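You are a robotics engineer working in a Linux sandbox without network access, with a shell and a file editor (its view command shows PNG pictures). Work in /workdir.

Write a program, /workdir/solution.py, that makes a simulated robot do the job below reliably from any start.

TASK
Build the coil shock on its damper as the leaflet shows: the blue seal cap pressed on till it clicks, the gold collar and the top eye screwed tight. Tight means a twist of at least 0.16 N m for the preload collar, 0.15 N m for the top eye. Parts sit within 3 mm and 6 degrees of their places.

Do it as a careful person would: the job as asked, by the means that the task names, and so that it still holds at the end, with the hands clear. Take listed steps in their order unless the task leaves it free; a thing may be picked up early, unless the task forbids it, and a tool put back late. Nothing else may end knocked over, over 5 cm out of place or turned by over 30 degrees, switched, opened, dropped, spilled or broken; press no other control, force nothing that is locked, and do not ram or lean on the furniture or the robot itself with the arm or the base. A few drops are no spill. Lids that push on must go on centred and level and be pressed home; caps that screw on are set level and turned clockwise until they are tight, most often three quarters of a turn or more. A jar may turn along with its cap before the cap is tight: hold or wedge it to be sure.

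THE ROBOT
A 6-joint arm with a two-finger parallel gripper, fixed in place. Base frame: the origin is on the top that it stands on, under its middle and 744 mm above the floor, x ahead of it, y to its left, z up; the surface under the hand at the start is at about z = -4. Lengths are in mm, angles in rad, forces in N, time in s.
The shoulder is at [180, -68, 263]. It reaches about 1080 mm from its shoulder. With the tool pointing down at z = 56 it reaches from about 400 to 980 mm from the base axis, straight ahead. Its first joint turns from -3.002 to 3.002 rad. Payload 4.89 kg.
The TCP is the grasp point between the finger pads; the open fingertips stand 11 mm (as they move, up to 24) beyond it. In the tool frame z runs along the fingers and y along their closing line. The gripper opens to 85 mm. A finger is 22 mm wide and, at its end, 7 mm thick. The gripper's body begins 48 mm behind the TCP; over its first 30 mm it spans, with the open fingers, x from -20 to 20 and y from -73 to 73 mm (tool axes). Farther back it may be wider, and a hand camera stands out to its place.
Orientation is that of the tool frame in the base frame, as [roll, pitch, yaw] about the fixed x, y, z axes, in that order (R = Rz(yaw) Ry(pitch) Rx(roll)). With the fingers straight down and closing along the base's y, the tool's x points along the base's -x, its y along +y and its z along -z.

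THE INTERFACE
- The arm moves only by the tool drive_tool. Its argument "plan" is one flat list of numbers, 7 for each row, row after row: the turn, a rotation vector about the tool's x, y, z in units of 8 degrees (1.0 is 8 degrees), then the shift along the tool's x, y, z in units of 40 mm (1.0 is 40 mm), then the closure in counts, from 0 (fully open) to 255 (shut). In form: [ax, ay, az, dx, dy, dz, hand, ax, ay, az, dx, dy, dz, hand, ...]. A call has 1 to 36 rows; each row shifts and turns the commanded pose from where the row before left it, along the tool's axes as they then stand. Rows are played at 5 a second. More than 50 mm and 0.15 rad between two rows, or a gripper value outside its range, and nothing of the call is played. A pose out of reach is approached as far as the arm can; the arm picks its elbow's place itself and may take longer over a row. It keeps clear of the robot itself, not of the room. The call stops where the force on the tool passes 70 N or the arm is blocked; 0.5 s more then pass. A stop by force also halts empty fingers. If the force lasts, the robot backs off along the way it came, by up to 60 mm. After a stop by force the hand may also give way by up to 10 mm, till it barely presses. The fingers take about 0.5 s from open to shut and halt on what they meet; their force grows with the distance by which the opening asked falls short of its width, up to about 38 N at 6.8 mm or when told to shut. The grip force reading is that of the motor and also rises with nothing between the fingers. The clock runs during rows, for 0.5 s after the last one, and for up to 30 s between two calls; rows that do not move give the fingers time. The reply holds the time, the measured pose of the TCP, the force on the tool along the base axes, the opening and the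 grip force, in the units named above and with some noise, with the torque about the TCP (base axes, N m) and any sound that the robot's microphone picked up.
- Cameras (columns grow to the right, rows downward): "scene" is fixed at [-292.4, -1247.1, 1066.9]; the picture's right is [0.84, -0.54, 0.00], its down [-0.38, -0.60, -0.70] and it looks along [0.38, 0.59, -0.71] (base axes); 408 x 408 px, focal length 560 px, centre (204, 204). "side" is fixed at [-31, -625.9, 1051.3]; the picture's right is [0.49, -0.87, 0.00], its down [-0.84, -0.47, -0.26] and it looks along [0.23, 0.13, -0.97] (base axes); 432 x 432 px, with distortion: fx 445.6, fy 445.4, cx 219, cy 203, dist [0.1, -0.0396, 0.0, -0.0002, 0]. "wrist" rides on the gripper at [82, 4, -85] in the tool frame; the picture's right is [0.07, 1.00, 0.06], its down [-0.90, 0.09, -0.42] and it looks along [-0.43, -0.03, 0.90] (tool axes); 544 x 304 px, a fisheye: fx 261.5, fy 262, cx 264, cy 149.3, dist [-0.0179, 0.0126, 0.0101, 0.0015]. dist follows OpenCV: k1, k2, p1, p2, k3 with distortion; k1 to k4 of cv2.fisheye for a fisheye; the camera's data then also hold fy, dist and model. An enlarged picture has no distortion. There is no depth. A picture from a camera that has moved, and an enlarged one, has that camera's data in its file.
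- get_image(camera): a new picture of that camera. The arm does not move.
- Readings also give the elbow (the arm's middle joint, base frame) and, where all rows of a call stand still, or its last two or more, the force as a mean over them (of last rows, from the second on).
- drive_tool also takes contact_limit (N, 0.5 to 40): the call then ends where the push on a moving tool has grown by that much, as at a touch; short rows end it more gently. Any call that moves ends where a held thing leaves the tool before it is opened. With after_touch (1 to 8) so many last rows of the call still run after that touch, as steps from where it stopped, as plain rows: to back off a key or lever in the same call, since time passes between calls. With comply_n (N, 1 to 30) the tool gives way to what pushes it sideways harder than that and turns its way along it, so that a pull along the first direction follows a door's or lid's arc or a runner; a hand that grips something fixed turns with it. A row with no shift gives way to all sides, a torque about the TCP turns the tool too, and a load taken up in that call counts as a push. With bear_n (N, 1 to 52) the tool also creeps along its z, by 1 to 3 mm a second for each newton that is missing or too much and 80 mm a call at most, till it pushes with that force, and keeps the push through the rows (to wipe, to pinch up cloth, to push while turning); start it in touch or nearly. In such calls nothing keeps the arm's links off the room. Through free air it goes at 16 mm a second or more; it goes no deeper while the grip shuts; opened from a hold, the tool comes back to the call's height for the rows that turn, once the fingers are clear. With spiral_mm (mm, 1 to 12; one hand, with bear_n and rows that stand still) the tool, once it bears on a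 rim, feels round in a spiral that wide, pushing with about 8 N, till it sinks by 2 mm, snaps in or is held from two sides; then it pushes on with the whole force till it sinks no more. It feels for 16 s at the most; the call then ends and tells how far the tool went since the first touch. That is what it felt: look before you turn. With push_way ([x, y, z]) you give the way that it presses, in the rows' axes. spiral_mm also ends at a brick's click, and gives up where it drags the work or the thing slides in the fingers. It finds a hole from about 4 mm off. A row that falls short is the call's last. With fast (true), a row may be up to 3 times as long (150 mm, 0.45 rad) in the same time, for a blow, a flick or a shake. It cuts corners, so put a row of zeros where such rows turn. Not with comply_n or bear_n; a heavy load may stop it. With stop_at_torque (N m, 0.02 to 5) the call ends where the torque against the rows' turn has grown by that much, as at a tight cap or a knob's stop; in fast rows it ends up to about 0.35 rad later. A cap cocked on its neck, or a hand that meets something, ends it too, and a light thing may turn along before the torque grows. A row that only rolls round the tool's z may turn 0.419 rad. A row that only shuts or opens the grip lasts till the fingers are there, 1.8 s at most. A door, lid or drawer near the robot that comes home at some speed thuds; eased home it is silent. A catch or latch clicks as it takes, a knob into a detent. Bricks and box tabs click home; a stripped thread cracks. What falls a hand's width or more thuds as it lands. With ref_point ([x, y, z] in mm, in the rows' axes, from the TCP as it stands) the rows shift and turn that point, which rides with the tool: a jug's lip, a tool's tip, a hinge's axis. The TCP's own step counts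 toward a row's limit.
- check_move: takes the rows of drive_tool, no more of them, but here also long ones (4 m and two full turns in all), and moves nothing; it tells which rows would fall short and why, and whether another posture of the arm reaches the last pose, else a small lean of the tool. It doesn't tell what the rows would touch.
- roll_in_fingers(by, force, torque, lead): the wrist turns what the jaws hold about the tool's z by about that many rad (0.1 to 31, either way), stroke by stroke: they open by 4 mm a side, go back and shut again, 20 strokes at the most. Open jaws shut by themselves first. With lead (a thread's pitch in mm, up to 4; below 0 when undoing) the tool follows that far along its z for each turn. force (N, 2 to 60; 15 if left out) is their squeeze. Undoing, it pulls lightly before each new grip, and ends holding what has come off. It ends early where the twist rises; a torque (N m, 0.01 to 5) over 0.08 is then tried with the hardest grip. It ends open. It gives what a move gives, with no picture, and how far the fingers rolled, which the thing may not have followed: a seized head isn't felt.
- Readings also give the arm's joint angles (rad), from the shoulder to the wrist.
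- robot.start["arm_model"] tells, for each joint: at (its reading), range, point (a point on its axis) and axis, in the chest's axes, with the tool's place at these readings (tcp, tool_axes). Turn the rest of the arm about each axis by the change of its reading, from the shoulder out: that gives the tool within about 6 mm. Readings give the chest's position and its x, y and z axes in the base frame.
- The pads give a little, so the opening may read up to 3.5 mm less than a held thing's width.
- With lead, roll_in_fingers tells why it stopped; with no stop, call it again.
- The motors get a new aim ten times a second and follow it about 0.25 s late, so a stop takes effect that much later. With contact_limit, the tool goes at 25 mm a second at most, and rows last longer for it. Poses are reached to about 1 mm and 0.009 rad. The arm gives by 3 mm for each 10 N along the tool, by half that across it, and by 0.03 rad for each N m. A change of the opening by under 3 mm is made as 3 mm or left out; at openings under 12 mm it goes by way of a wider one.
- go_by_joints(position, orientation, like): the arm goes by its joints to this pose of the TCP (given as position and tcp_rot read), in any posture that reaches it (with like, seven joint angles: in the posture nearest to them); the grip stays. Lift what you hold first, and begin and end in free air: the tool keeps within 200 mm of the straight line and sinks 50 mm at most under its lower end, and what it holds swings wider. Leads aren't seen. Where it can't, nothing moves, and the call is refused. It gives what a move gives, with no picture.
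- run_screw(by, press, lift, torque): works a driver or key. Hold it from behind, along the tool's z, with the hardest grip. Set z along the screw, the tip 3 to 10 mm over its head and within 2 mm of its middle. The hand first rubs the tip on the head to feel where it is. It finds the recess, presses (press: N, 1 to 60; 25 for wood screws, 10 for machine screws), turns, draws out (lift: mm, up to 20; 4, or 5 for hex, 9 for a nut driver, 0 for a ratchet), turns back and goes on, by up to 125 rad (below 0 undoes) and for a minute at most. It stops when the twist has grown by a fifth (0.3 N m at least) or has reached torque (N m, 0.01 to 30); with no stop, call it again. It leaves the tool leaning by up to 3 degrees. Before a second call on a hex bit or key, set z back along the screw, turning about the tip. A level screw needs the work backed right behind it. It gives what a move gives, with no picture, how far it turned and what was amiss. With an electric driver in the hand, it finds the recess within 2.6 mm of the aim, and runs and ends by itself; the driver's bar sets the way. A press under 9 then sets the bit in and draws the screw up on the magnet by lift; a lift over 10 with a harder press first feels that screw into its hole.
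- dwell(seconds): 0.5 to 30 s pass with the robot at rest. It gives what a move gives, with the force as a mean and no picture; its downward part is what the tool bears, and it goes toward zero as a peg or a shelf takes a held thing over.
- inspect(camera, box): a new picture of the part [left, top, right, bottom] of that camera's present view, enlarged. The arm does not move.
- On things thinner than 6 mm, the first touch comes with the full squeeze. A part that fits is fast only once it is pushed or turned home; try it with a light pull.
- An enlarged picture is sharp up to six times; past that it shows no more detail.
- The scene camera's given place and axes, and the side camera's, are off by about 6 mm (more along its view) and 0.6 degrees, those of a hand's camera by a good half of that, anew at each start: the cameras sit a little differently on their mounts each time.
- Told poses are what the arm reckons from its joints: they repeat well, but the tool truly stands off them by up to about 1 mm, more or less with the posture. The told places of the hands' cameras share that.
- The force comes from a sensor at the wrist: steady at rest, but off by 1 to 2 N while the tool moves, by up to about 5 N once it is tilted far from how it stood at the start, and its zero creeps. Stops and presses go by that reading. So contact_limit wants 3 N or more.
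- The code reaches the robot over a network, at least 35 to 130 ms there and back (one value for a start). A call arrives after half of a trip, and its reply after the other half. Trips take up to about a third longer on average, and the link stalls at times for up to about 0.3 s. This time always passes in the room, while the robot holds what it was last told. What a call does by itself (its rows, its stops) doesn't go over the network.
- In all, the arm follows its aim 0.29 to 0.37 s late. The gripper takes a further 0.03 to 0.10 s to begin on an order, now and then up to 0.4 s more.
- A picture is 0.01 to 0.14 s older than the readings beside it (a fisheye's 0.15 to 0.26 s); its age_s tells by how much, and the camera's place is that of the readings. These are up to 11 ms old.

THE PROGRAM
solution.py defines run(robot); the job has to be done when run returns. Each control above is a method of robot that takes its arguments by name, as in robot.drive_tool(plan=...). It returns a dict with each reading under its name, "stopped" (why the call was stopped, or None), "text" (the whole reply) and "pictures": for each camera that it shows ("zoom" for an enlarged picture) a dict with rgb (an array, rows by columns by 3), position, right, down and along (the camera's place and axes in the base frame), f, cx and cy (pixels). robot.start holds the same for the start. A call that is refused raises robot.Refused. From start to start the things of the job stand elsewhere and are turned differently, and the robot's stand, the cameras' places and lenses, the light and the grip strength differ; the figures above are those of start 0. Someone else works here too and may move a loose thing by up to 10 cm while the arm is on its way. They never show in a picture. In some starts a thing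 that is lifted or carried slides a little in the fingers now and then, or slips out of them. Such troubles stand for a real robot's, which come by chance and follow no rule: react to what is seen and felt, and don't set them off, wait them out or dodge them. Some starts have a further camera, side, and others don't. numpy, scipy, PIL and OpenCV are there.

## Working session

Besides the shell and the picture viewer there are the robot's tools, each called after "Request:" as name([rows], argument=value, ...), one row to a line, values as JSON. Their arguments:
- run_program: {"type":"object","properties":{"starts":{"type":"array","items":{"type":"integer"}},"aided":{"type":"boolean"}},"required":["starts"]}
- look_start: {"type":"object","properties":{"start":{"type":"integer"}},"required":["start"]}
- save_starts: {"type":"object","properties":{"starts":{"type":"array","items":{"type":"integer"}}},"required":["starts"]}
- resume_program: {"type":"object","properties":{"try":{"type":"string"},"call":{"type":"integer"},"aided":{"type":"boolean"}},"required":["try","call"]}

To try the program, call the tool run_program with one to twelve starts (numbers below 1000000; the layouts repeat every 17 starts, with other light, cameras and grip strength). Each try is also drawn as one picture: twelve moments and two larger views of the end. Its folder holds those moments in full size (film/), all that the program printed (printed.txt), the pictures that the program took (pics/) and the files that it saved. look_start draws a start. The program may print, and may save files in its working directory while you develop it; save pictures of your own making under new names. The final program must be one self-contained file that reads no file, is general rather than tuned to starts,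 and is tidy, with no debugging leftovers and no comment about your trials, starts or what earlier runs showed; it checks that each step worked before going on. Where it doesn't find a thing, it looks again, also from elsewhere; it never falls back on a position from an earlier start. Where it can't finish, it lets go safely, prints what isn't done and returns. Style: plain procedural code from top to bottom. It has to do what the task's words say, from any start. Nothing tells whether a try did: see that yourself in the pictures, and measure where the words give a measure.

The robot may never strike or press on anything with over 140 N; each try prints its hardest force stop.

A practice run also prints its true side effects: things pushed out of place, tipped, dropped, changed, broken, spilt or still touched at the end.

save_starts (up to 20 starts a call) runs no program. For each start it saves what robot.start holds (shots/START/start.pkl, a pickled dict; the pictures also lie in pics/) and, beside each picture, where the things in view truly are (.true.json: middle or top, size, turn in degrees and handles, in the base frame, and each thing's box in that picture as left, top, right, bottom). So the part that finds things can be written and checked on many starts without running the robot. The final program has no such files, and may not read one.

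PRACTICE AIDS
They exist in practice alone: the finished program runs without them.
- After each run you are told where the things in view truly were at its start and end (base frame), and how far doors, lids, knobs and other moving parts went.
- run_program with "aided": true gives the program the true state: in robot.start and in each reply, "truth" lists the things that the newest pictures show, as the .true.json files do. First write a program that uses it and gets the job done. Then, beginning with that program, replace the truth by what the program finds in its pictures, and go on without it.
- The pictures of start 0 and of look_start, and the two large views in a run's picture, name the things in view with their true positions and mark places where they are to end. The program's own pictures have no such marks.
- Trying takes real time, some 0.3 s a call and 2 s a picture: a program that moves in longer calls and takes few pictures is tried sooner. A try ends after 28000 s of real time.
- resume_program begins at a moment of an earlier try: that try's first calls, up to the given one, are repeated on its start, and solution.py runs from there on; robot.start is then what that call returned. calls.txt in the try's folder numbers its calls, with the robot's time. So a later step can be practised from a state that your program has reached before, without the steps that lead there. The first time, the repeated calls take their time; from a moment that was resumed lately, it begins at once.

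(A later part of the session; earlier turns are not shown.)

View /workdir/runs/046_start208/film.png

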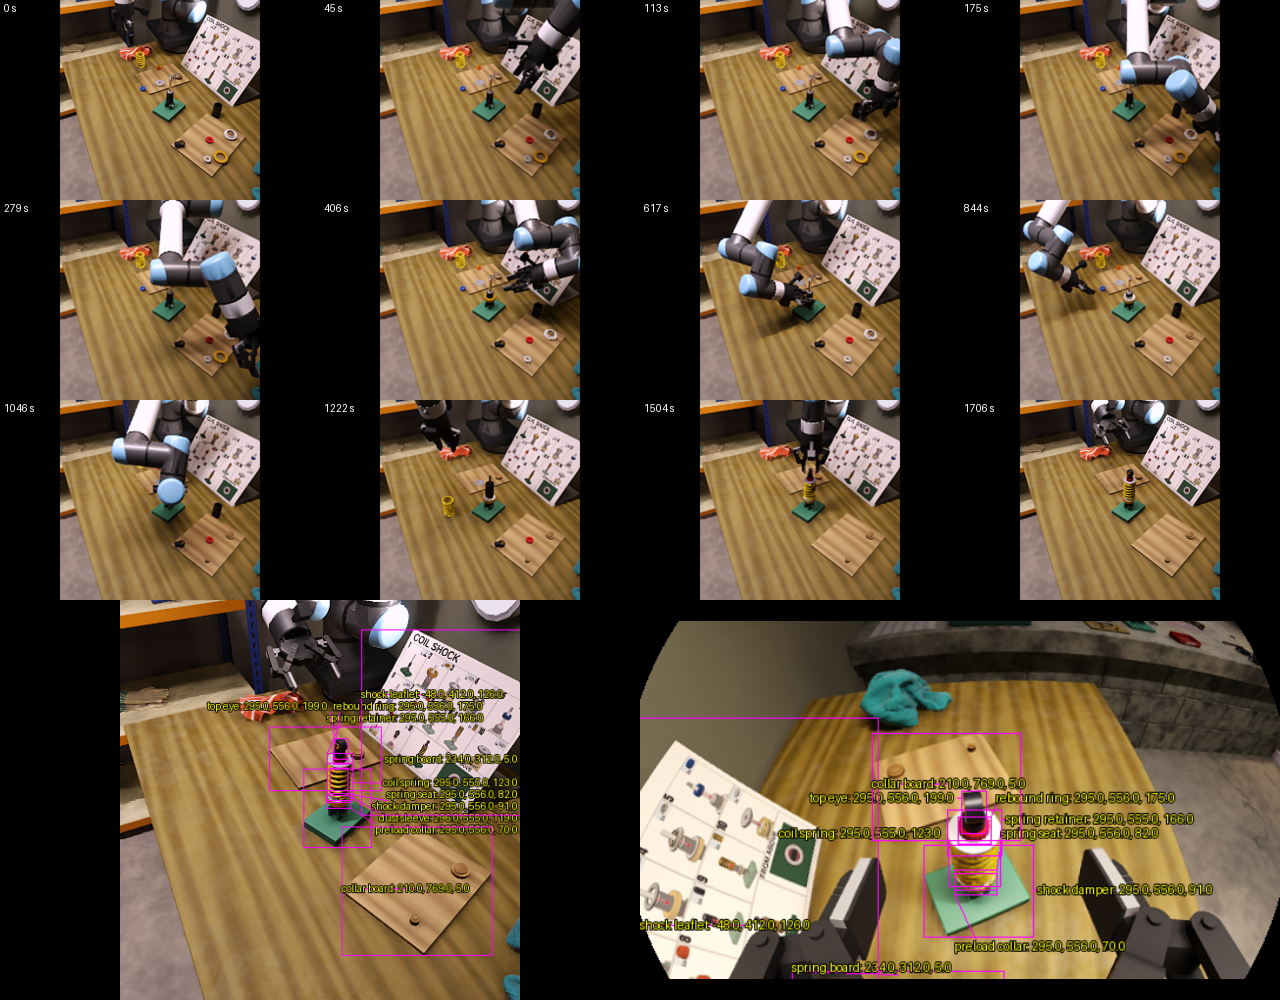

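Request:
run_program(starts=[216,217,218,219,220,221,222,223,224,225,226,227])

```text
start 216: the program ran to its end; ended at 1645 s after 1119 calls; force stops 0; side effects: none; picture: runs/047_start216/film.png
truly, at the start (base frame, mm): shock damper middle [295.0, -469.0, 90.0], turned -84.0 degrees; thrust washer middle [420.0, -267.0, 18.0], turned 112.0 degrees; spring seat middle [316.0, -266.0, 9.0], turned 16.0 degrees; bump washer middle [213.0, -748.0, 18.0], turned -86.0 degrees; bump stop middle [212.0, -268.0, 14.0], turned -107.0 degrees; dust sleeve middle [346.0, -783.0, 36.0], turned 16.0 degrees; coil spring middle [357.0, -160.0, 46.0], turned -59.0 degrees; spring retainer middle [246.0, -784.0, 9.0], turned -79.0 degrees; rebound ring middle [308.0, -625.0, 9.0], turned 105.0 degrees; preload collar middle [387.0, -738.0, 19.0], turned -162.0 degrees; seal cap middle [267.0, -295.0, 9.0], turned -9.0 degrees; top eye middle [190.0, -642.0, 14.0], turned -106.0 degrees; collar board middle [300.0, -691.0, 8.0], turned -86.0 degrees
truly, at the end (base frame, mm): shock damper middle [295.0, -469.0, 90.0], turned -84.0 degrees; thrust washer middle [295.0, -469.0, 76.0], turned 112.0 degrees; spring seat middle [295.0, -469.0, 82.0], turned -19.0 degrees; bump washer middle [295.0, -469.0, 113.0], turned 50.0 degrees; bump stop middle [295.0, -469.0, 123.0], turned -130.0 degrees; dust sleeve middle [296.0, -470.0, 118.0], turned 73.0 degrees; coil spring middle [296.0, -469.0, 122.0], turned -98.0 degrees; spring retainer middle [296.0, -469.0, 163.0], turned -70.0 degrees; rebound ring middle [295.0, -470.0, 172.0], turned -138.0 degrees; preload collar middle [295.0, -469.0, 70.0], turned -66.0 degrees; seal cap middle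 [295.0, -469.0, 107.0], turned -49.0 degrees; top eye middle [295.0, -469.0, 195.0], turned -70.0 degrees; collar board middle [300.0, -691.0, 8.0], turned -86.0 degrees; shock leaflet middle [619.0, -375.0, 127.0], turned -92.0 degrees
Trouble: the fingers missed the rebound ring.
The coil shock is built.

start 217: the program ran to its end; ended at 1653 s after 1113 calls; force stops 0; side effects: none; picture: runs/047_start217/film.png
truly, at the start (base frame, mm): shock damper middle [465.0, -312.0, 89.0], turned -63.0 degrees; thrust washer middle [449.0, -153.0, 19.0], turned 116.0 degrees; spring seat middle [539.0, -607.0, 19.0], turned -97.0 degrees; bump washer middle [387.0, -600.0, 19.0], turned 85.0 degrees; bump stop middle [351.0, -79.0, 15.0], turned -159.0 degrees; dust sleeve middle [375.0, -521.0, 36.0], turned -95.0 degrees; coil spring middle [300.0, -147.0, 46.0], turned -5.0 degrees; spring retainer middle [455.0, -567.0, 10.0], turned -119.0 degrees; rebound ring middle [421.0, -617.0, 10.0], turned -161.0 degrees; preload collar middle [371.0, -148.0, 11.0], turned -168.0 degrees; seal cap middle [505.0, -134.0, 1.0], turned -123.0 degrees; top eye middle [561.0, -541.0, 15.0], turned -82.0 degrees; shock leaflet middle [680.0, -143.0, 129.0], turned -78.0 degrees; spring board middle [365.0, -120.0, 9.0], turned -76.0 degrees
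truly, at the end (base frame, mm): shock damper middle [465.0, -313.0, 89.0], turned -64.0 degrees; thrust washer middle [466.0, -313.0, 76.0], turned 108.0 degrees; spring seat middle [466.0, -313.0, 81.0], turned -1.0 degrees; bump washer middle [465.0, -313.0, 111.0], turned 74.0 degrees; bump stop middle [465.0, -313.0, 121.0], turned -176.0 degrees; dust sleeve middle [466.0, -312.0, 116.0], turned -69.0 degrees; coil spring middle [465.0, -312.0, 120.0], turned 165.0 degrees; spring retainer middle [466.0, -312.0, 160.0], turned -80.0 degrees; rebound ring middle [465.0, -312.0, 169.0], turned -178.0 degrees; preload collar middle [465.0, -313.0, 69.0], turned -99.0 degrees; seal cap middle [465.0, -313.0, 105.0], turned -145.0 degrees; top eye middle [465.0, -313.0, 191.0], turned -60.0 degrees; collar board middle [468.0, -552.0, 9.0], turned -93.0 degrees; shock leaflet middle [680.0, -143.0, 129.0], turned -78.0 degrees; spring board middle [365.0, -120.0, 9.0], turned -76.0 degrees
Trouble: the fingers met something above the seal cap.
Trouble: the fingers met something beside the seal cap.
Trouble: the coil spring left the fingers.
The coil shock is built.

start 218: the program ran to its end; ended at 1035 s after 697 calls; force stops 0; side effects: none; picture: runs/047_start218/film.png
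truly, at the start (base frame, mm): shock damper middle [136.0, -519.0, 87.0], turned -16.0 degrees; thrust washer middle [294.0, -379.0, 13.0], turned 79.0 degrees; spring seat middle [60.0, -819.0, 4.0], turned 7.0 degrees; bump washer middle [70.0, -767.0, 13.0], turned -109.0 degrees; bump stop middle [145.0, -324.0, 9.0], turned -144.0 degrees; dust sleeve middle [200.0, -627.0, 31.0], turned 173.0 degrees; coil spring middle [238.0, -227.0, 41.0], turned -3.0 degrees; spring retainer middle [223.0, -408.0, 4.0], turned -28.0 degrees; rebound ring middle [54.0, -685.0, 4.0], turned 85.0 degrees; preload collar middle [245.0, -777.0, 13.0], turned 175.0 degrees; seal cap middle [341.0, -239.0, 5.0], turned -161.0 degrees; top eye middle [129.0, -830.0, 6.0], turned 28.0 degrees; spring board middle [220.0, -312.0, 3.0], turned -100.0 degrees; shock leaflet middle [526.0, -532.0, 124.0], turned -102.0 degrees; wiping cloth middle [299.0, -24.0, 11.0], its own corners [[334.0, -1.0, -8.0], [366.0, -81.0, -8.0], [219.0, -74.0, -8.0], [273.0, 104.0, -8.0]], 29% lying open
truly, at the end (base frame, mm): 
Trouble: the spring seat left the fingers.
Trouble: the fingers met something above the spring seat.
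Trouble: the fingers met something above the spring seat.
Trouble: the fingers met something above the spring seat.
Trouble: the fingers met something above the spring seat.
Trouble: the fingers met something above the spring seat.
Trouble: the fingers met something above the spring seat.
Trouble: the fingers met something above the spring seat.
Trouble: the fingers met something beside the spring seat.
Trouble: the fingers met something above the spring seat.
Trouble: the fingers met something above the spring seat.
Trouble: the fingers met something above the spring seat.
Not fitted: spring seat, seal cap, bump washer, bump stop, dust sleeve, coil spring, spring retainer, rebound ring, top eye.

start 219: the program ran to its end; ended at 1710 s after 1090 calls; force stops 0; side effects: none; picture: runs/047_start219/film.png
truly, at the start (base frame, mm): shock damper middle [346.0, -319.0, 90.0], turned -73.0 degrees; thrust washer middle [413.0, -164.0, 14.0], turned 76.0 degrees; spring seat middle [449.0, -565.0, 14.0], turned 136.0 degrees; bump washer middle [287.0, -608.0, 14.0], turned -83.0 degrees; bump stop middle [348.0, -197.0, 11.0], turned 1.0 degrees; dust sleeve middle [249.0, -511.0, 34.0], turned 101.0 degrees; coil spring middle [448.0, -30.0, 44.0], turned 9.0 degrees; spring retainer middle [346.0, -76.0, 6.0], turned -44.0 degrees; rebound ring middle [462.0, -480.0, 6.0], turned -39.0 degrees; preload collar middle [350.0, -620.0, 7.0], turned -96.0 degrees; seal cap middle [394.0, -206.0, 7.0], turned -103.0 degrees; top eye middle [444.0, -647.0, 5.0], turned -134.0 degrees; collar board middle [357.0, -534.0, 5.0], turned -75.0 degrees
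truly, at the end (base frame, mm): shock damper middle [346.0, -318.0, 90.0], turned -73.0 degrees; thrust washer middle [346.0, -319.0, 76.0], turned 164.0 degrees; spring seat middle [347.0, -319.0, 82.0], turned 103.0 degrees; bump washer middle [347.0, -318.0, 114.0], turned -72.0 degrees; bump stop middle [347.0, -318.0, 124.0], turned -72.0 degrees; dust sleeve middle [347.0, -318.0, 119.0], turned 125.0 degrees; coil spring middle [346.0, -318.0, 123.0], turned -34.0 degrees; spring retainer middle [346.0, -319.0, 165.0], turned -76.0 degrees; rebound ring middle [346.0, -318.0, 174.0], turned -55.0 degrees; preload collar middle [346.0, -318.0, 69.0], turned -19.0 degrees; seal cap middle [346.0, -318.0, 107.0], turned 168.0 degrees; top eye middle [346.0, -318.0, 198.0], turned -162.0 degrees; collar board middle [357.0, -534.0, 5.0], turned -75.0 degrees; shock leaflet middle [635.0, -259.0, 126.0], turned -90.0 degrees; spring board middle [334.0, -106.0, 5.0], turned -93.0 degrees
The coil shock is built.

start 220: the program ran to its end; ended at 1608 s after 1112 calls; force stops 0; side effects: none; picture: runs/047_start220/film.png
truly, at the start (base frame, mm): shock damper middle [193.0, -404.0, 95.0], turned -97.0 degrees; thrust washer middle [353.0, -266.0, 20.0], turned -107.0 degrees; spring seat middle [261.0, -694.0, 20.0], turned 33.0 degrees; bump washer middle [108.0, -676.0, 20.0], turned -107.0 degrees; bump stop middle [365.0, -120.0, 17.0], turned -164.0 degrees; dust sleeve middle [126.0, -566.0, 40.0], turned -24.0 degrees; coil spring middle [303.0, -168.0, 50.0], turned 172.0 degrees; spring retainer middle [358.0, -338.0, 5.0], turned 58.0 degrees; rebound ring middle [85.0, -491.0, 4.0], turned 89.0 degrees; preload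 collar middle [167.0, -724.0, 13.0], turned -158.0 degrees; seal cap middle [397.0, -130.0, 13.0], turned -12.0 degrees; top eye middle [276.0, -605.0, 17.0], turned 86.0 degrees; collar board middle [193.0, -635.0, 11.0], turned -96.0 degrees; teal club shirt middle [244.0, -931.0, 34.0], its own corners (two of the hem, then the upper outer ends) [[308.0, -918.0, 1.0], [249.0, -954.0, 1.0], [142.0, -899.0, 1.0], [228.0, -887.0, 0.0]], the middle of its top edge [233.0, -906.0, 76.0], 17% lying open
truly, at the end (base frame, mm): shock damper middle [194.0, -403.0, 95.0], turned -98.0 degrees; thrust washer middle [194.0, -403.0, 81.0], turned -113.0 degrees; spring seat middle [195.0, -403.0, 87.0], turned -20.0 degrees; bump washer middle [194.0, -403.0, 118.0], turned -115.0 degrees; bump stop middle [194.0, -403.0, 129.0], turned 101.0 degrees; dust sleeve middle [194.0, -403.0, 123.0], turned -8.0 degrees; coil spring middle [194.0, -403.0, 127.0], turned 132.0 degrees; spring retainer middle [195.0, -403.0, 169.0], turned 104.0 degrees; rebound ring middle [194.0, -403.0, 178.0], turned 91.0 degrees; preload collar middle [194.0, -403.0, 75.0], turned 150.0 degrees; seal cap middle [194.0, -403.0, 112.0], turned -43.0 degrees; top eye middle [194.0, -403.0, 202.0], turned 151.0 degrees; collar board middle [194.0, -636.0, 11.0], turned -96.0 degrees; shock leaflet middle [522.0, -412.0, 132.0], turned -94.0 degrees; spring board middle [285.0, -205.0, 11.0], turned -99.0 degrees
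Trouble: the fingers met something beside the spring retainer.
The coil shock is built.

start 221: the program ran to its end; ended at 1528 s after 1091 calls; force stops 0; side effects: none; picture: runs/047_start221/film.png
truly, at the start (base frame, mm): shock damper middle [215.0, -451.0, 89.0], turned 175.0 degrees; thrust washer middle [354.0, -357.0, 17.0], turned -104.0 degrees; spring seat middle [311.0, -749.0, 17.0], turned -48.0 degrees; bump washer middle [145.0, -740.0, 17.0], turned 99.0 degrees; bump stop middle [396.0, -422.0, 9.0], turned 38.0 degrees; dust sleeve middle [303.0, -620.0, 36.0], turned 52.0 degrees; coil spring middle [292.0, -231.0, 45.0], turned -177.0 degrees; spring retainer middle [300.0, -347.0, 9.0], turned -177.0 degrees; rebound ring middle [219.0, -275.0, 9.0], turned -123.0 degrees; preload collar middle [248.0, -620.0, 10.0], turned 1.0 degrees; seal cap middle [109.0, -730.0, 10.0], turned -2.0 degrees; top eye middle [166.0, -622.0, 14.0], turned 29.0 degrees; spring board middle [281.0, -298.0, 8.0], turned -98.0 degrees; shock leaflet middle [567.0, -488.0, 129.0], turned -102.0 degrees; collar board middle [233.0, -697.0, 8.0], turned -93.0 degrees
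truly, at the end (base frame, mm): shock damper middle [215.0, -450.0, 89.0], turned 174.0 degrees; spring seat middle [215.0, -450.0, 81.0], turned 23.0 degrees; bump washer middle [215.0, -450.0, 111.0], turned 173.0 degrees; bump stop middle [215.0, -450.0, 121.0], turned -128.0 degrees; dust sleeve middle [215.0, -450.0, 116.0], turned 43.0 degrees; coil spring middle [215.0, -450.0, 120.0], turned 153.0 degrees; spring retainer middle [215.0, -450.0, 160.0], turned 138.0 degrees; rebound ring middle [214.0, -450.0, 169.0], turned -140.0 degrees; preload collar middle [215.0, -450.0, 69.0], turned -76.0 degrees; seal cap middle [215.0, -450.0, 105.0], turned -57.0 degrees; top eye middle [215.0, -450.0, 191.0], turned 105.0 degrees; collar board middle [233.0, -697.0, 8.0], turned -93.0 degrees; shock leaflet middle [567.0, -488.0, 129.0], turned -102.0 degrees; spring board middle [281.0, -298.0, 8.0], turned -98.0 degrees
The coil shock is built.

start 222: the program ran to its end; ended at 2006 s after 1484 calls; force stops 0; side effects: none; picture: runs/047_start222/film.png
truly, at the start (base frame, mm): shock damper middle [250.0, -472.0, 83.0], turned 80.0 degrees; thrust washer middle [392.0, -318.0, 15.0], turned -90.0 degrees; spring seat middle [346.0, -745.0, 14.0], turned -80.0 degrees; bump washer middle [189.0, -754.0, 15.0], turned -100.0 degrees; bump stop middle [211.0, -213.0, 10.0], turned -108.0 degrees; dust sleeve middle [408.0, -682.0, 22.0], turned 2.0 degrees; coil spring middle [414.0, -187.0, 41.0], turned 17.0 degrees; spring retainer middle [305.0, -281.0, 5.0], turned 120.0 degrees; rebound ring middle [300.0, -631.0, 5.0], turned -97.0 degrees; preload collar middle [187.0, -706.0, 6.0], turned -45.0 degrees; seal cap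 middle [277.0, -166.0, 6.0], turned -18.0 degrees; top eye middle [315.0, -693.0, 10.0], turned -110.0 degrees; spring board middle [321.0, -263.0, 4.0], turned -96.0 degrees; collar board middle [268.0, -701.0, 4.0], turned -87.0 degrees
truly, at the end (base frame, mm): shock damper middle [251.0, -471.0, 83.0], turned 80.0 degrees; thrust washer middle [251.0, -471.0, 70.0], turned -99.0 degrees; spring seat middle [251.0, -471.0, 75.0], turned 5.0 degrees; bump washer middle [251.0, -471.0, 106.0], turned -138.0 degrees; bump stop middle [251.0, -471.0, 115.0], turned -127.0 degrees; dust sleeve middle [251.0, -471.0, 110.0], turned 6.0 degrees; coil spring middle [250.0, -470.0, 114.0], turned -24.0 degrees; spring retainer middle [251.0, -471.0, 154.0], turned 134.0 degrees; rebound ring middle [251.0, -471.0, 163.0], turned -39.0 degrees; preload collar middle [251.0, -471.0, 64.0], turned -87.0 degrees; seal cap middle [251.0, -471.0, 100.0], turned -28.0 degrees; top eye middle [251.0, -471.0, 185.0], turned 139.0 degrees; collar board middle [268.0, -701.0, 4.0], turned -87.0 degrees; spring board middle [321.0, -263.0, 4.0], turned -96.0 degrees
Trouble: the spring seat left the fingers.
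Trouble: the spring retainer left the fingers.
Trouble: the fingers missed the rebound ring.
Trouble: the top eye does not go onto the damper.
The coil shock is built.

start 223: the program ran to its end; ended at 2110 s after 1085 calls; force stops 0; side effects: none; picture: runs/047_start223/film.png
truly, at the start (base frame, mm): shock damper middle [414.0, -389.0, 93.0], turned -99.0 degrees; thrust washer middle [483.0, -185.0, 24.0], turned 103.0 degrees; spring seat middle [396.0, -255.0, 14.0], turned 141.0 degrees; bump washer middle [385.0, -650.0, 24.0], turned 67.0 degrees; bump stop middle [495.0, -232.0, 19.0], turned -177.0 degrees; dust sleeve middle [555.0, -557.0, 40.0], turned 161.0 degrees; coil spring middle [477.0, -73.0, 50.0], turned 132.0 degrees; spring retainer middle [432.0, -594.0, 14.0], turned -31.0 degrees; rebound ring middle [414.0, -702.0, 14.0], turned 93.0 degrees; preload collar middle [546.0, -660.0, 24.0], turned 17.0 degrees; seal cap middle [312.0, -188.0, 15.0], turned -66.0 degrees; top eye middle [388.0, -544.0, 19.0], turned -122.0 degrees; collar board middle [472.0, -602.0, 13.0], turned -94.0 degrees
truly, at the end (base frame, mm): shock damper middle [413.0, -389.0, 93.0], turned -99.0 degrees; thrust washer middle [414.0, -389.0, 79.0], turned 100.0 degrees; spring seat middle [413.0, -389.0, 84.0], turned 97.0 degrees; bump washer middle [414.0, -389.0, 115.0], turned 26.0 degrees; bump stop middle [413.0, -389.0, 125.0], turned -158.0 degrees; dust sleeve middle [414.0, -388.0, 120.0], turned 164.0 degrees; coil spring middle [414.0, -389.0, 123.0], turned 99.0 degrees; spring retainer middle [413.0, -389.0, 164.0], turned -30.0 degrees; rebound ring middle [413.0, -389.0, 173.0], turned 108.0 degrees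; preload collar middle [413.0, -389.0, 73.0], turned -26.0 degrees; seal cap middle [413.0, -389.0, 109.0], turned -81.0 degrees; top eye middle [413.0, -389.0, 200.0], turned 41.0 degrees; wiping cloth middle [310.0, 127.0, 20.0], its own corners [[332.0, 162.0, 1.0], [394.0, 102.0, 1.0], [257.0, 48.0, 1.0], [234.0, 233.0, 1.0]], 29% lying open; spring board middle [393.0, -154.0, 13.0], turned -75.0 degrees
Trouble: the thrust washer sat fast on its peg.
Trouble: the top eye is not on the damper.
Trouble: the top eye was not found.
Trouble: the top eye was not found.
Trouble: the top eye was not found.
Trouble: the top eye was not found.
Trouble: the top eye was not found.
Trouble: the top eye was not found.
Trouble: the top eye was not found.
Trouble: the top eye was not found.
Trouble: the top eye was not found.
Trouble: the top eye was not found.
Trouble: the top eye was not found.
Not fitted: top eye.

start 224: the program ran to its end; ended at 1672 s after 1138 calls; force stops 0; side effects: none; picture: runs/047_start224/film.png
truly, at the start (base frame, mm): shock damper middle [170.0, 501.0, 89.0], turned 13.0 degrees; thrust washer middle [88.0, 345.0, 17.0], turned 94.0 degrees; spring seat middle [1.0, 753.0, 17.0], turned -51.0 degrees; bump washer middle [168.0, 759.0, 17.0], turned -83.0 degrees; bump stop middle [146.0, 375.0, 13.0], turned -131.0 degrees; dust sleeve middle [58.0, 781.0, 35.0], turned 126.0 degrees; coil spring middle [267.0, 229.0, 45.0], turned 53.0 degrees; spring retainer middle [36.0, 343.0, 6.0], turned -41.0 degrees; rebound ring middle [189.0, 618.0, 9.0], turned 168.0 degrees; preload collar middle [182.0, 694.0, 10.0], turned 117.0 degrees; seal cap middle [282.0, 372.0, 9.0], turned 70.0 degrees; top eye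 middle [68.0, 674.0, 13.0], turned 160.0 degrees; spring board middle [178.0, 308.0, 7.0], turned 101.0 degrees
truly, at the end (base frame, mm): shock damper middle [170.0, 502.0, 89.0], turned 12.0 degrees; thrust washer middle [170.0, 501.0, 75.0], turned 148.0 degrees; spring seat middle [171.0, 502.0, 80.0], turned -135.0 degrees; bump washer middle [170.0, 501.0, 111.0], turned -33.0 degrees; bump stop middle [170.0, 502.0, 121.0], turned -77.0 degrees; dust sleeve middle [171.0, 501.0, 116.0], turned 114.0 degrees; coil spring middle [171.0, 501.0, 120.0], turned 78.0 degrees; spring retainer middle [170.0, 501.0, 161.0], turned 23.0 degrees; rebound ring middle [170.0, 501.0, 170.0], turned 162.0 degrees; preload collar middle [170.0, 502.0, 69.0], turned -123.0 degrees; seal cap middle [170.0, 502.0, 105.0], turned 95.0 degrees; top eye middle [170.0, 502.0, 192.0], turned 59.0 degrees; collar board middle [83.0, 702.0, 7.0], turned 92.0 degrees; spring board middle [178.0, 308.0, 7.0], turned 101.0 degrees; shock leaflet middle [-160.0, 463.0, 128.0], turned 103.0 degrees
Trouble: the top eye left the fingers.
The coil shock is built.

start 225: the program ran to its end; ended at 1546 s after 1004 calls; force stops 0; side effects: none; picture: runs/047_start225/film.png
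truly, at the start (base frame, mm): shock damper middle [291.0, 554.0, 91.0], turned -151.0 degrees; thrust washer middle [160.0, 337.0, 13.0], turned 97.0 degrees; spring seat middle [120.0, 779.0, 14.0], turned -44.0 degrees; bump washer middle [264.0, 846.0, 14.0], turned -70.0 degrees; bump stop middle [221.0, 232.0, 11.0], turned -98.0 degrees; dust sleeve middle [109.0, 654.0, 25.0], turned 141.0 degrees; coil spring middle [307.0, 157.0, 36.0], turned 63.0 degrees; spring retainer middle [265.0, 361.0, 6.0], turned 120.0 degrees; rebound ring middle [210.0, 771.0, 6.0], turned 99.0 degrees; preload collar middle [213.0, 853.0, 7.0], turned 60.0 degrees; seal cap middle [360.0, 371.0, 3.0], turned 98.0 degrees; top eye middle [328.0, 752.0, 11.0], turned -96.0 degrees; spring board middle [234.0, 312.0, 5.0], turned 97.0 degrees; shock leaflet middle [-48.0, 412.0, 126.0], turned 100.0 degrees
truly, at the end (base frame, mm): shock damper middle [292.0, 554.0, 91.0], turned -151.0 degrees; thrust washer middle [292.0, 554.0, 77.0], turned 38.0 degrees; spring seat middle [292.0, 553.0, 82.0], turned -23.0 degrees; bump washer middle [292.0, 554.0, 114.0], turned 12.0 degrees; bump stop middle [292.0, 554.0, 125.0], turned -85.0 degrees; dust sleeve middle [293.0, 554.0, 119.0], turned 114.0 degrees; coil spring middle [292.0, 554.0, 123.0], turned 94.0 degrees; spring retainer middle [292.0, 553.0, 166.0], turned 116.0 degrees; rebound ring middle [292.0, 554.0, 175.0], turned 85.0 degrees; preload collar middle [292.0, 554.0, 70.0], turned -11.0 degrees; seal cap middle [292.0, 554.0, 108.0], turned 137.0 degrees; top eye middle [292.0, 554.0, 199.0], turned -78.0 degrees; spring board middle [234.0, 312.0, 5.0], turned 97.0 degrees; shock leaflet middle [-48.0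, 412.0, 126.0], turned 100.0 degrees; collar board middle [210.0, 769.0, 5.0], turned 116.0 degrees
The coil shock is built.

start 226: the program ran to its end; ended at 1763 s after 1165 calls; force stops 0; side effects: none; picture: runs/047_start226/film.png
truly, at the start (base frame, mm): shock damper middle [227.0, -552.0, 87.0], turned -124.0 degrees; thrust washer middle [344.0, -368.0, 17.0], turned 83.0 degrees; spring seat middle [92.0, -694.0, 8.0], turned 57.0 degrees; bump washer middle [82.0, -765.0, 17.0], turned 69.0 degrees; bump stop middle [198.0, -216.0, 12.0], turned 45.0 degrees; dust sleeve middle [279.0, -698.0, 34.0], turned -114.0 degrees; coil spring middle [208.0, -273.0, 44.0], turned 154.0 degrees; spring retainer middle [240.0, -822.0, 16.0], turned -26.0 degrees; rebound ring middle [84.0, -610.0, 3.0], turned -11.0 degrees; preload collar middle [361.0, -265.0, 9.0], turned 153.0 degrees; seal cap middle [385.0, -364.0, 8.0], turned -78.0 degrees; top eye middle [184.0, -835.0, 13.0], turned -150.0 degrees; spring board middle [269.0, -311.0, 6.0], turned -96.0 degrees; shock leaflet middle [527.0, -515.0, 127.0], turned -106.0 degrees
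truly, at the end (base frame, mm): shock damper middle [228.0, -552.0, 87.0], turned -124.0 degrees; thrust washer middle [228.0, -552.0, 74.0], turned 155.0 degrees; spring seat middle [228.0, -552.0, 79.0], turned 12.0 degrees; bump washer middle [228.0, -552.0, 110.0], turned 33.0 degrees; bump stop middle [228.0, -552.0, 120.0], turned -49.0 degrees; dust sleeve middle [229.0, -552.0, 115.0], turned -111.0 degrees; coil spring middle [228.0, -553.0, 118.0], turned 138.0 degrees; spring retainer middle [228.0, -552.0, 159.0], turned -166.0 degrees; rebound ring middle [228.0, -552.0, 168.0], turned 8.0 degrees; preload collar middle [228.0, -552.0, 67.0], turned 6.0 degrees; seal cap middle [228.0, -552.0, 104.0], turned 30.0 degrees; top eye middle [228.0, -552.0, 191.0], turned 14.0 degrees; collar board middle [180.0, -748.0, 6.0], turned -110.0 degrees; shock leaflet middle [527.0, -515.0, 127.0], turned -106.0 degrees; spring board middle [269.0, -311.0, 6.0], turned -96.0 degrees
Trouble: the spring retainer sat fast on its peg.
Trouble: the spring retainer sat fast on its peg.
The coil shock is built.

start 227: the program ran to its end; ended at 1550 s after 1043 calls; force stops 0; side effects: none; picture: runs/047_start227/film.png
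truly, at the start (base frame, mm): shock damper middle [344.0, -452.0, 87.0], turned -114.0 degrees; thrust washer middle [402.0, -289.0, 15.0], turned 100.0 degrees; spring seat middle [463.0, -706.0, 14.0], turned -16.0 degrees; bump washer middle [305.0, -698.0, 15.0], turned 97.0 degrees; bump stop middle [257.0, -188.0, 11.0], turned 63.0 degrees; dust sleeve middle [401.0, -624.0, 33.0], turned -161.0 degrees; coil spring middle [365.0, -169.0, 43.0], turned -15.0 degrees; spring retainer middle [447.0, -311.0, 6.0], turned -171.0 degrees; rebound ring middle [338.0, -620.0, 6.0], turned -121.0 degrees; preload collar middle [300.0, -652.0, 7.0], turned -5.0 degrees; seal cap middle [326.0, -246.0, 7.0], turned -55.0 degrees; top eye middle [527.0, -637.0, 6.0], turned 100.0 degrees; collar board middle [389.0, -654.0, 5.0], turned -93.0 degrees
truly, at the end (base frame, mm): shock damper middle [344.0, -452.0, 87.0], turned -115.0 degrees; thrust washer middle [345.0, -453.0, 73.0], turned 85.0 degrees; spring seat middle [345.0, -453.0, 79.0], turned 67.0 degrees; bump washer middle [345.0, -452.0, 110.0], turned 168.0 degrees; bump stop middle [345.0, -453.0, 120.0], turned 66.0 degrees; dust sleeve middle [344.0, -452.0, 114.0], turned -163.0 degrees; coil spring middle [345.0, -453.0, 118.0], turned -41.0 degrees; spring retainer middle [345.0, -453.0, 159.0], turned 167.0 degrees; rebound ring middle [344.0, -452.0, 168.0], turned -133.0 degrees; preload collar middle [344.0, -452.0, 67.0], turned -155.0 degrees; seal cap middle [344.0, -452.0, 104.0], turned -92.0 degrees; top eye middle [344.0, -452.0, 191.0], turned 11.0 degrees; collar board middle [389.0, -653.0, 5.0], turned -93.0 degrees; spring board middle [317.0, -258.0, 5.0], turned -78.0 degrees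; shock leaflet middle [631.0, -331.0, 126.0], turned -75.0 degrees
The coil shock is built.
```

View /workdir/runs/047_start218/film.png

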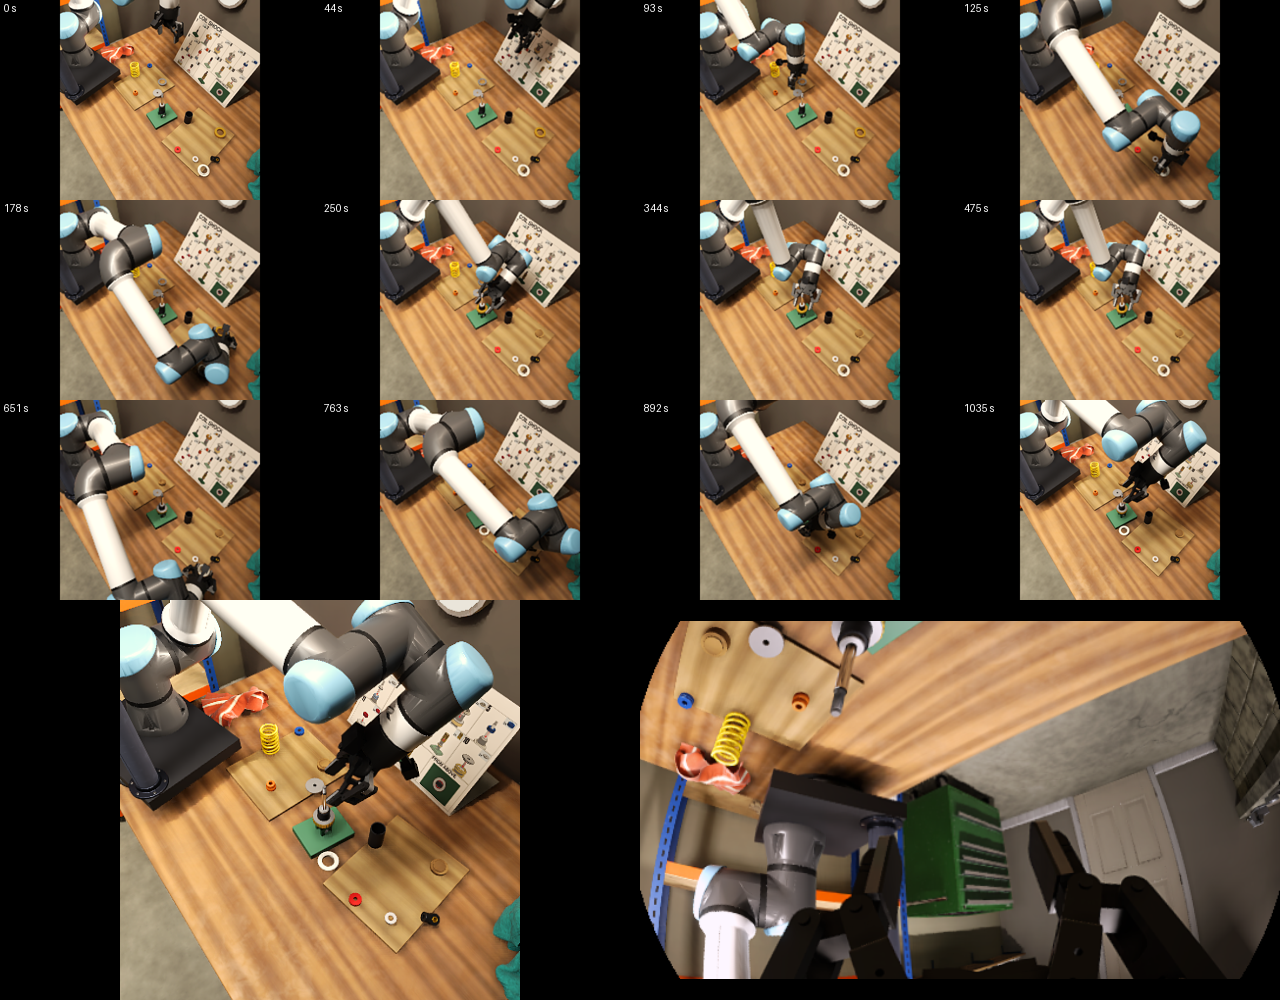

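View /workdir/runs/047_start223/film.png

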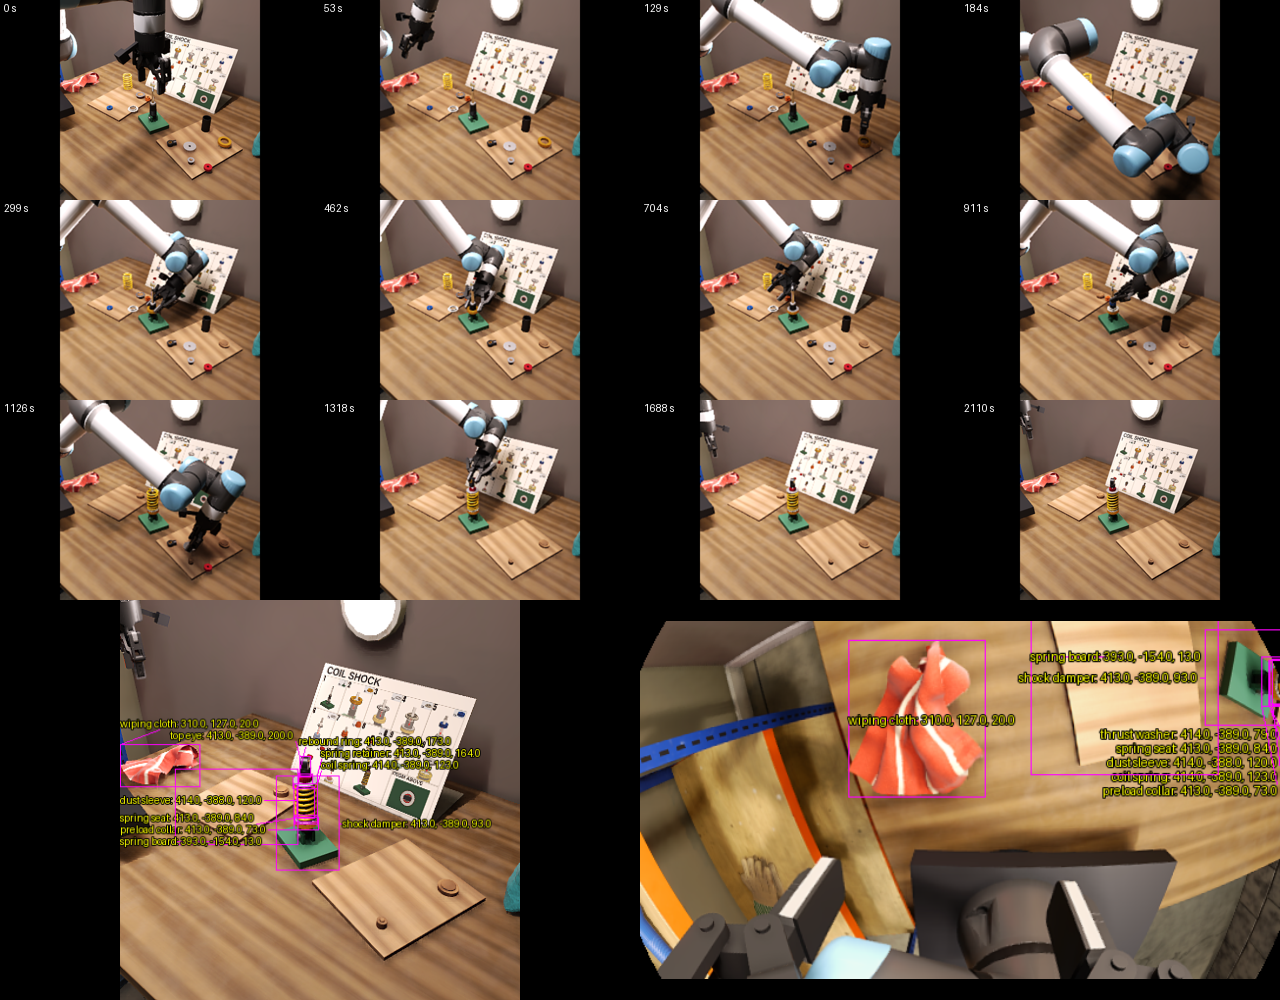

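```bash
cd /workdir && ls dev && cat dev/mk.sh && wc -l dev/p*.py && cat dev/ed.py && cat dev/L.sh && cat dev/t_log.py && ls runs/047_start218 && ls runs/047_start218/pics | wc -l
```

```text
L.sh
base0.py
ed.py
lib.py
m1.py
m2.py
m3.py
m4.py
m5.py
m6.py
mk.sh
mont.py
p0_head.py
p1_arm.py
p2_cam.py
p3_fit.py
p4_survey.py
p5_measure.py
p5_z_search.py
p6_pick.py
p7_build.py
stats.py
t_a.py
t_b.py
t_collect.py
t_common.py
t_fine.py
t_log.py
truth.py
v1.py
v10.py
v11.py
v2.py
v3.py
v4.py
v5.py
v6.py
v7.py
v8.py
v9.py
#!/bin/sh
cd /workdir; cat dev/p[0-9]_*.py "$@" > solution.py; python3 -c "import ast;ast.parse(open('/workdir/solution.py').read())"; wc -l solution.py
  127 dev/p0_head.py
  267 dev/p1_arm.py
   95 dev/p2_cam.py
  167 dev/p3_fit.py
  110 dev/p4_survey.py
  223 dev/p5_measure.py
  122 dev/p5_z_search.py
  243 dev/p6_pick.py
  392 dev/p7_build.py
 1746 total
def sub(f,a,b,n=1):
    s=open(f'/workdir/dev/{f}.py').read(); assert s.count(a)>=1,(f,a); assert n==0 or s.count(a)==n,(f,a,s.count(a)); open(f'/workdir/dev/{f}.py','w').write(s.replace(a,b))
def func(f,name,text):
    s=open(f'/workdir/dev/{f}.py').read(); i=s.index(f'def {name}('); j=s.find('\n\n\n',i); j=len(s.rstrip('\n')) if j<0 else j
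    open(f'/workdir/dev/{f}.py','w').write(s[:i]+text.strip('\n')+s[j:])
#!/bin/sh
# usage: L.sh run from to
sed -n "${2:-1},${3:-\$}p" /workdir/runs/$1/log.txt | grep -v " is \| mark \| fit \|{$\|force on the tool changed\|torque grew" | sed 's/\[ */[/g;s/  */ /g;s/-0\.0\([],]\)/0\1/g;s/\.0\([],]\)/\1/g;s/the tool went since the first touch/went/' | awk '/twist_felt/{printf "%s ",(ENVIRON["F"]?$(NF-1) $NF:$(NF-1));next}/bear_down.*stop_at/{next}{print}' | cut -c1-${W:-170}


# ======== dev only: logging
import pickle, time, sys, os
np.set_printoptions(precision=1,suppress=True,linewidth=200)
NPIC=[0]; JOB=[None]; NCALL=[0]; DEPTH=[0]; T0=time.time()
def log(*a):
    print(f"{JOB[0].reply['t'] if JOB[0] else 0:6.0f} #{NCALL[0]:<4d}"+' '*DEPTH[0],*a,file=open('log.txt','a'))
def show(x):
    if isinstance(x,SimpleNamespace):
        if hasattr(x,'name'): return x.name
        if hasattr(x,'robot'): return ''
        o=[]
        if hasattr(x,'centre'): o.append(f"{x.centre} ax{np.round(x.axes[:,2],2).tolist()}")
        o+=[f'{k}={getattr(x,k):.2f}' for k in('score','merit','height') if hasattr(x,k)]
        if hasattr(x,'n'): o.append(f'f{x.n:03d}')
        return '<'+' '.join(o)+'>'
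    if isinstance(x,dict): return 'pic'
    if isinstance(x,(list,tuple)): return '['+' '.join(show(v) for v in x[:3])+']'
    if isinstance(x,(float,np.floating)): return f'{x:.2f}'
    if isinstance(x,np.ndarray) and x.size>4: return '..'
    return str(x)
def dump(pic,shape,f,tag):
    img=pic['rgb'][...,::-1].copy()
    for u,v in project(pic,seen_outline(pic,shape,f.centre,f.axes,f.scale)[0]): cv2.circle(img,(int(np.clip(u,-9,999)*16),int(np.clip(v,-9,999)*16)),18,(0,255,0),-1,cv2.LINE_AA,4)
    NPIC[0]+=1; f.n=NPIC[0]; cv2.imwrite(f'f{NPIC[0]:03d}.jpg',img)
_locate=locate
def locate(pics,shape,*a,**k):
    f=_locate(pics,shape,*a,**k); tag=sys._getframe(1).f_code.co_name
    if tag!='recognise' or f.score>0.6: dump(pics[0],shape,f,tag)
    if tag!='recognise': log('fit',tag,show(f))
    return f
TRUE={}
_note=note
def note(job,reply):
    JOB[0]=job; r=_note(job,reply)
    if reply.get('heard') or reply.get('stopped'): log('!',reply.get('heard') or '',str(reply.get('stopped'))[:90],job.p,reply['force'],job.gap)
    return r
def wrapf(name,after=None,enter=False):
    fn=globals()[name]
    def g(*a,**k):
        if enter: log(name,*map(show,a),'{')
        DEPTH[0]+=1
        try: r=fn(*a,**k)
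        finally: DEPTH[0]-=1
        log(*(['}',name] if enter else [name,*map(show,a)]),'->',show(r),after(*a,**k) if after else ''); return r
    globals()[name]=g
def truth_of(job,part,*a,**k):
    t=TRUE.get(part.name); return f"TRUE {t['centre']} yaw {t['yaw']} tilt {t['tilt']}" if t else ''
def hd(job,*a,**k): q=to_polar(job,job.p,job.R); return f'head {q[3]/DEG:.0f} lean {q[5]/DEG:.0f} gap {job.gap}'
for n in ('find_stand','calibrate_camera','find_leaflet','measure_damper','sight_collar','mark','set_down','weigh','rock_loose','turn_over','follow_damper'): wrapf(n)
for n in ('hover','twist','carry_to_rod','reach_in'): wrapf(n,hd)
for n in ('examine','sight_on_damper'): wrapf(n,truth_of,True)
for n in ('move_clear','take_off','centre_spring','lower_again','wring','press_home','screw_tight','sight_held','pick_up','search','free_hand'): wrapf(n,hd,True)
wrapf('twist_felt',lambda job:'F'+','.join('%.0f'%v for v in job.reply['force']))
wrapf('sight_rod',lambda job,*a:job.damper)
wrapf('sink',lambda job,point,*a,**k:f'{(job.p+job.R@point-job.damper)[:2]} z {height_of(job,point):.1f}')
wrapf('bear_down',lambda job,*a,**k:f"{k} {job.p} {job.reply['force']} "+str({k:v for k,v in job.reply.items() if 'spiral' in k or 'touch' in k or 'felt' in k}))
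wrapf('lower_onto_rod',lambda job,part,held:f'landed {height_of(job,held.centre)-part.rest-part.proud:.1f} F {job.reply["force"]}',True)
wrapf('land_eye',lambda job,held:f'landed {height_of(job,held.centre)-EYE.rest-EYE.proud:.1f} F {job.reply["force"]}',True)
wrapf('find_damper',lambda job:f'{job.damper} scale {job.scale:.4f} h {job.scale*185:.1f} '+str(TRUE.get('shock damper')))
_recognise=recognise
def recognise(job,part,pic,near):
    f=_recognise(job,part,pic,near)
    if f.merit>0.55: log('is',part.name,show(f))
    return f
_install=install
def install(job,part):
    first=not os.path.exists(f'job_{len(job.done)}.pkl')
    pickle.dump({k:v for k,v in vars(job).items() if k!='robot'},open(f'job_{len(job.done)}.pkl' if first else f'job_{len(job.done)}_{NCALL[0]}.pkl','wb'))
    log('=== INSTALL' if first else '== again',len(job.done),part.name,f'real {time.time()-T0:.0f} cpu {time.process_time():.0f}'); _install(job,part)
class Counted:
    def __init__(s,r): s.r=r; s.start=r.start; s.Refused=r.Refused
    def __getattr__(s,n):
        def f(**k):
            NCALL[0]+=1; r=getattr(s.r,n)(**k)
            if 'pictures' in r and r['pictures']: TRUE.update({t['name']:t for t in r.get('truth') or []})
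            return r
        return f
_run=run
def run(robot):
    _run(Counted(robot)); print(f"t {JOB[0].reply['t']} calls {NCALL[0]} real {time.time()-T0:.0f} cpu {time.process_time():.0f}")
def restore(robot,run,k):
    job=SimpleNamespace(robot=Counted(robot),**pickle.load(open(f'/workdir/runs/{run}/job_{k}.pkl','rb'))); job.done=PARTS[:int(str(k).split('_')[0])]; job.missed,job.maybe_on,job.clicked,job.berth=[],False,False,0; feel(job); return job
def true(job,*names):
    T={t['name']:t for t in job.robot.get_image(camera='wrist')['truth']}
    return [(n[-6:],T[n]['centre'],T[n]['yaw'],T[n]['tilt']) for n in names if n in T]
_print=print
def print(*a,**k):
    _print(*a,**k)
    if not k: log('>>>',*a)
calls.txt
film
film.png
pics
printed.txt
solution.py
164
```

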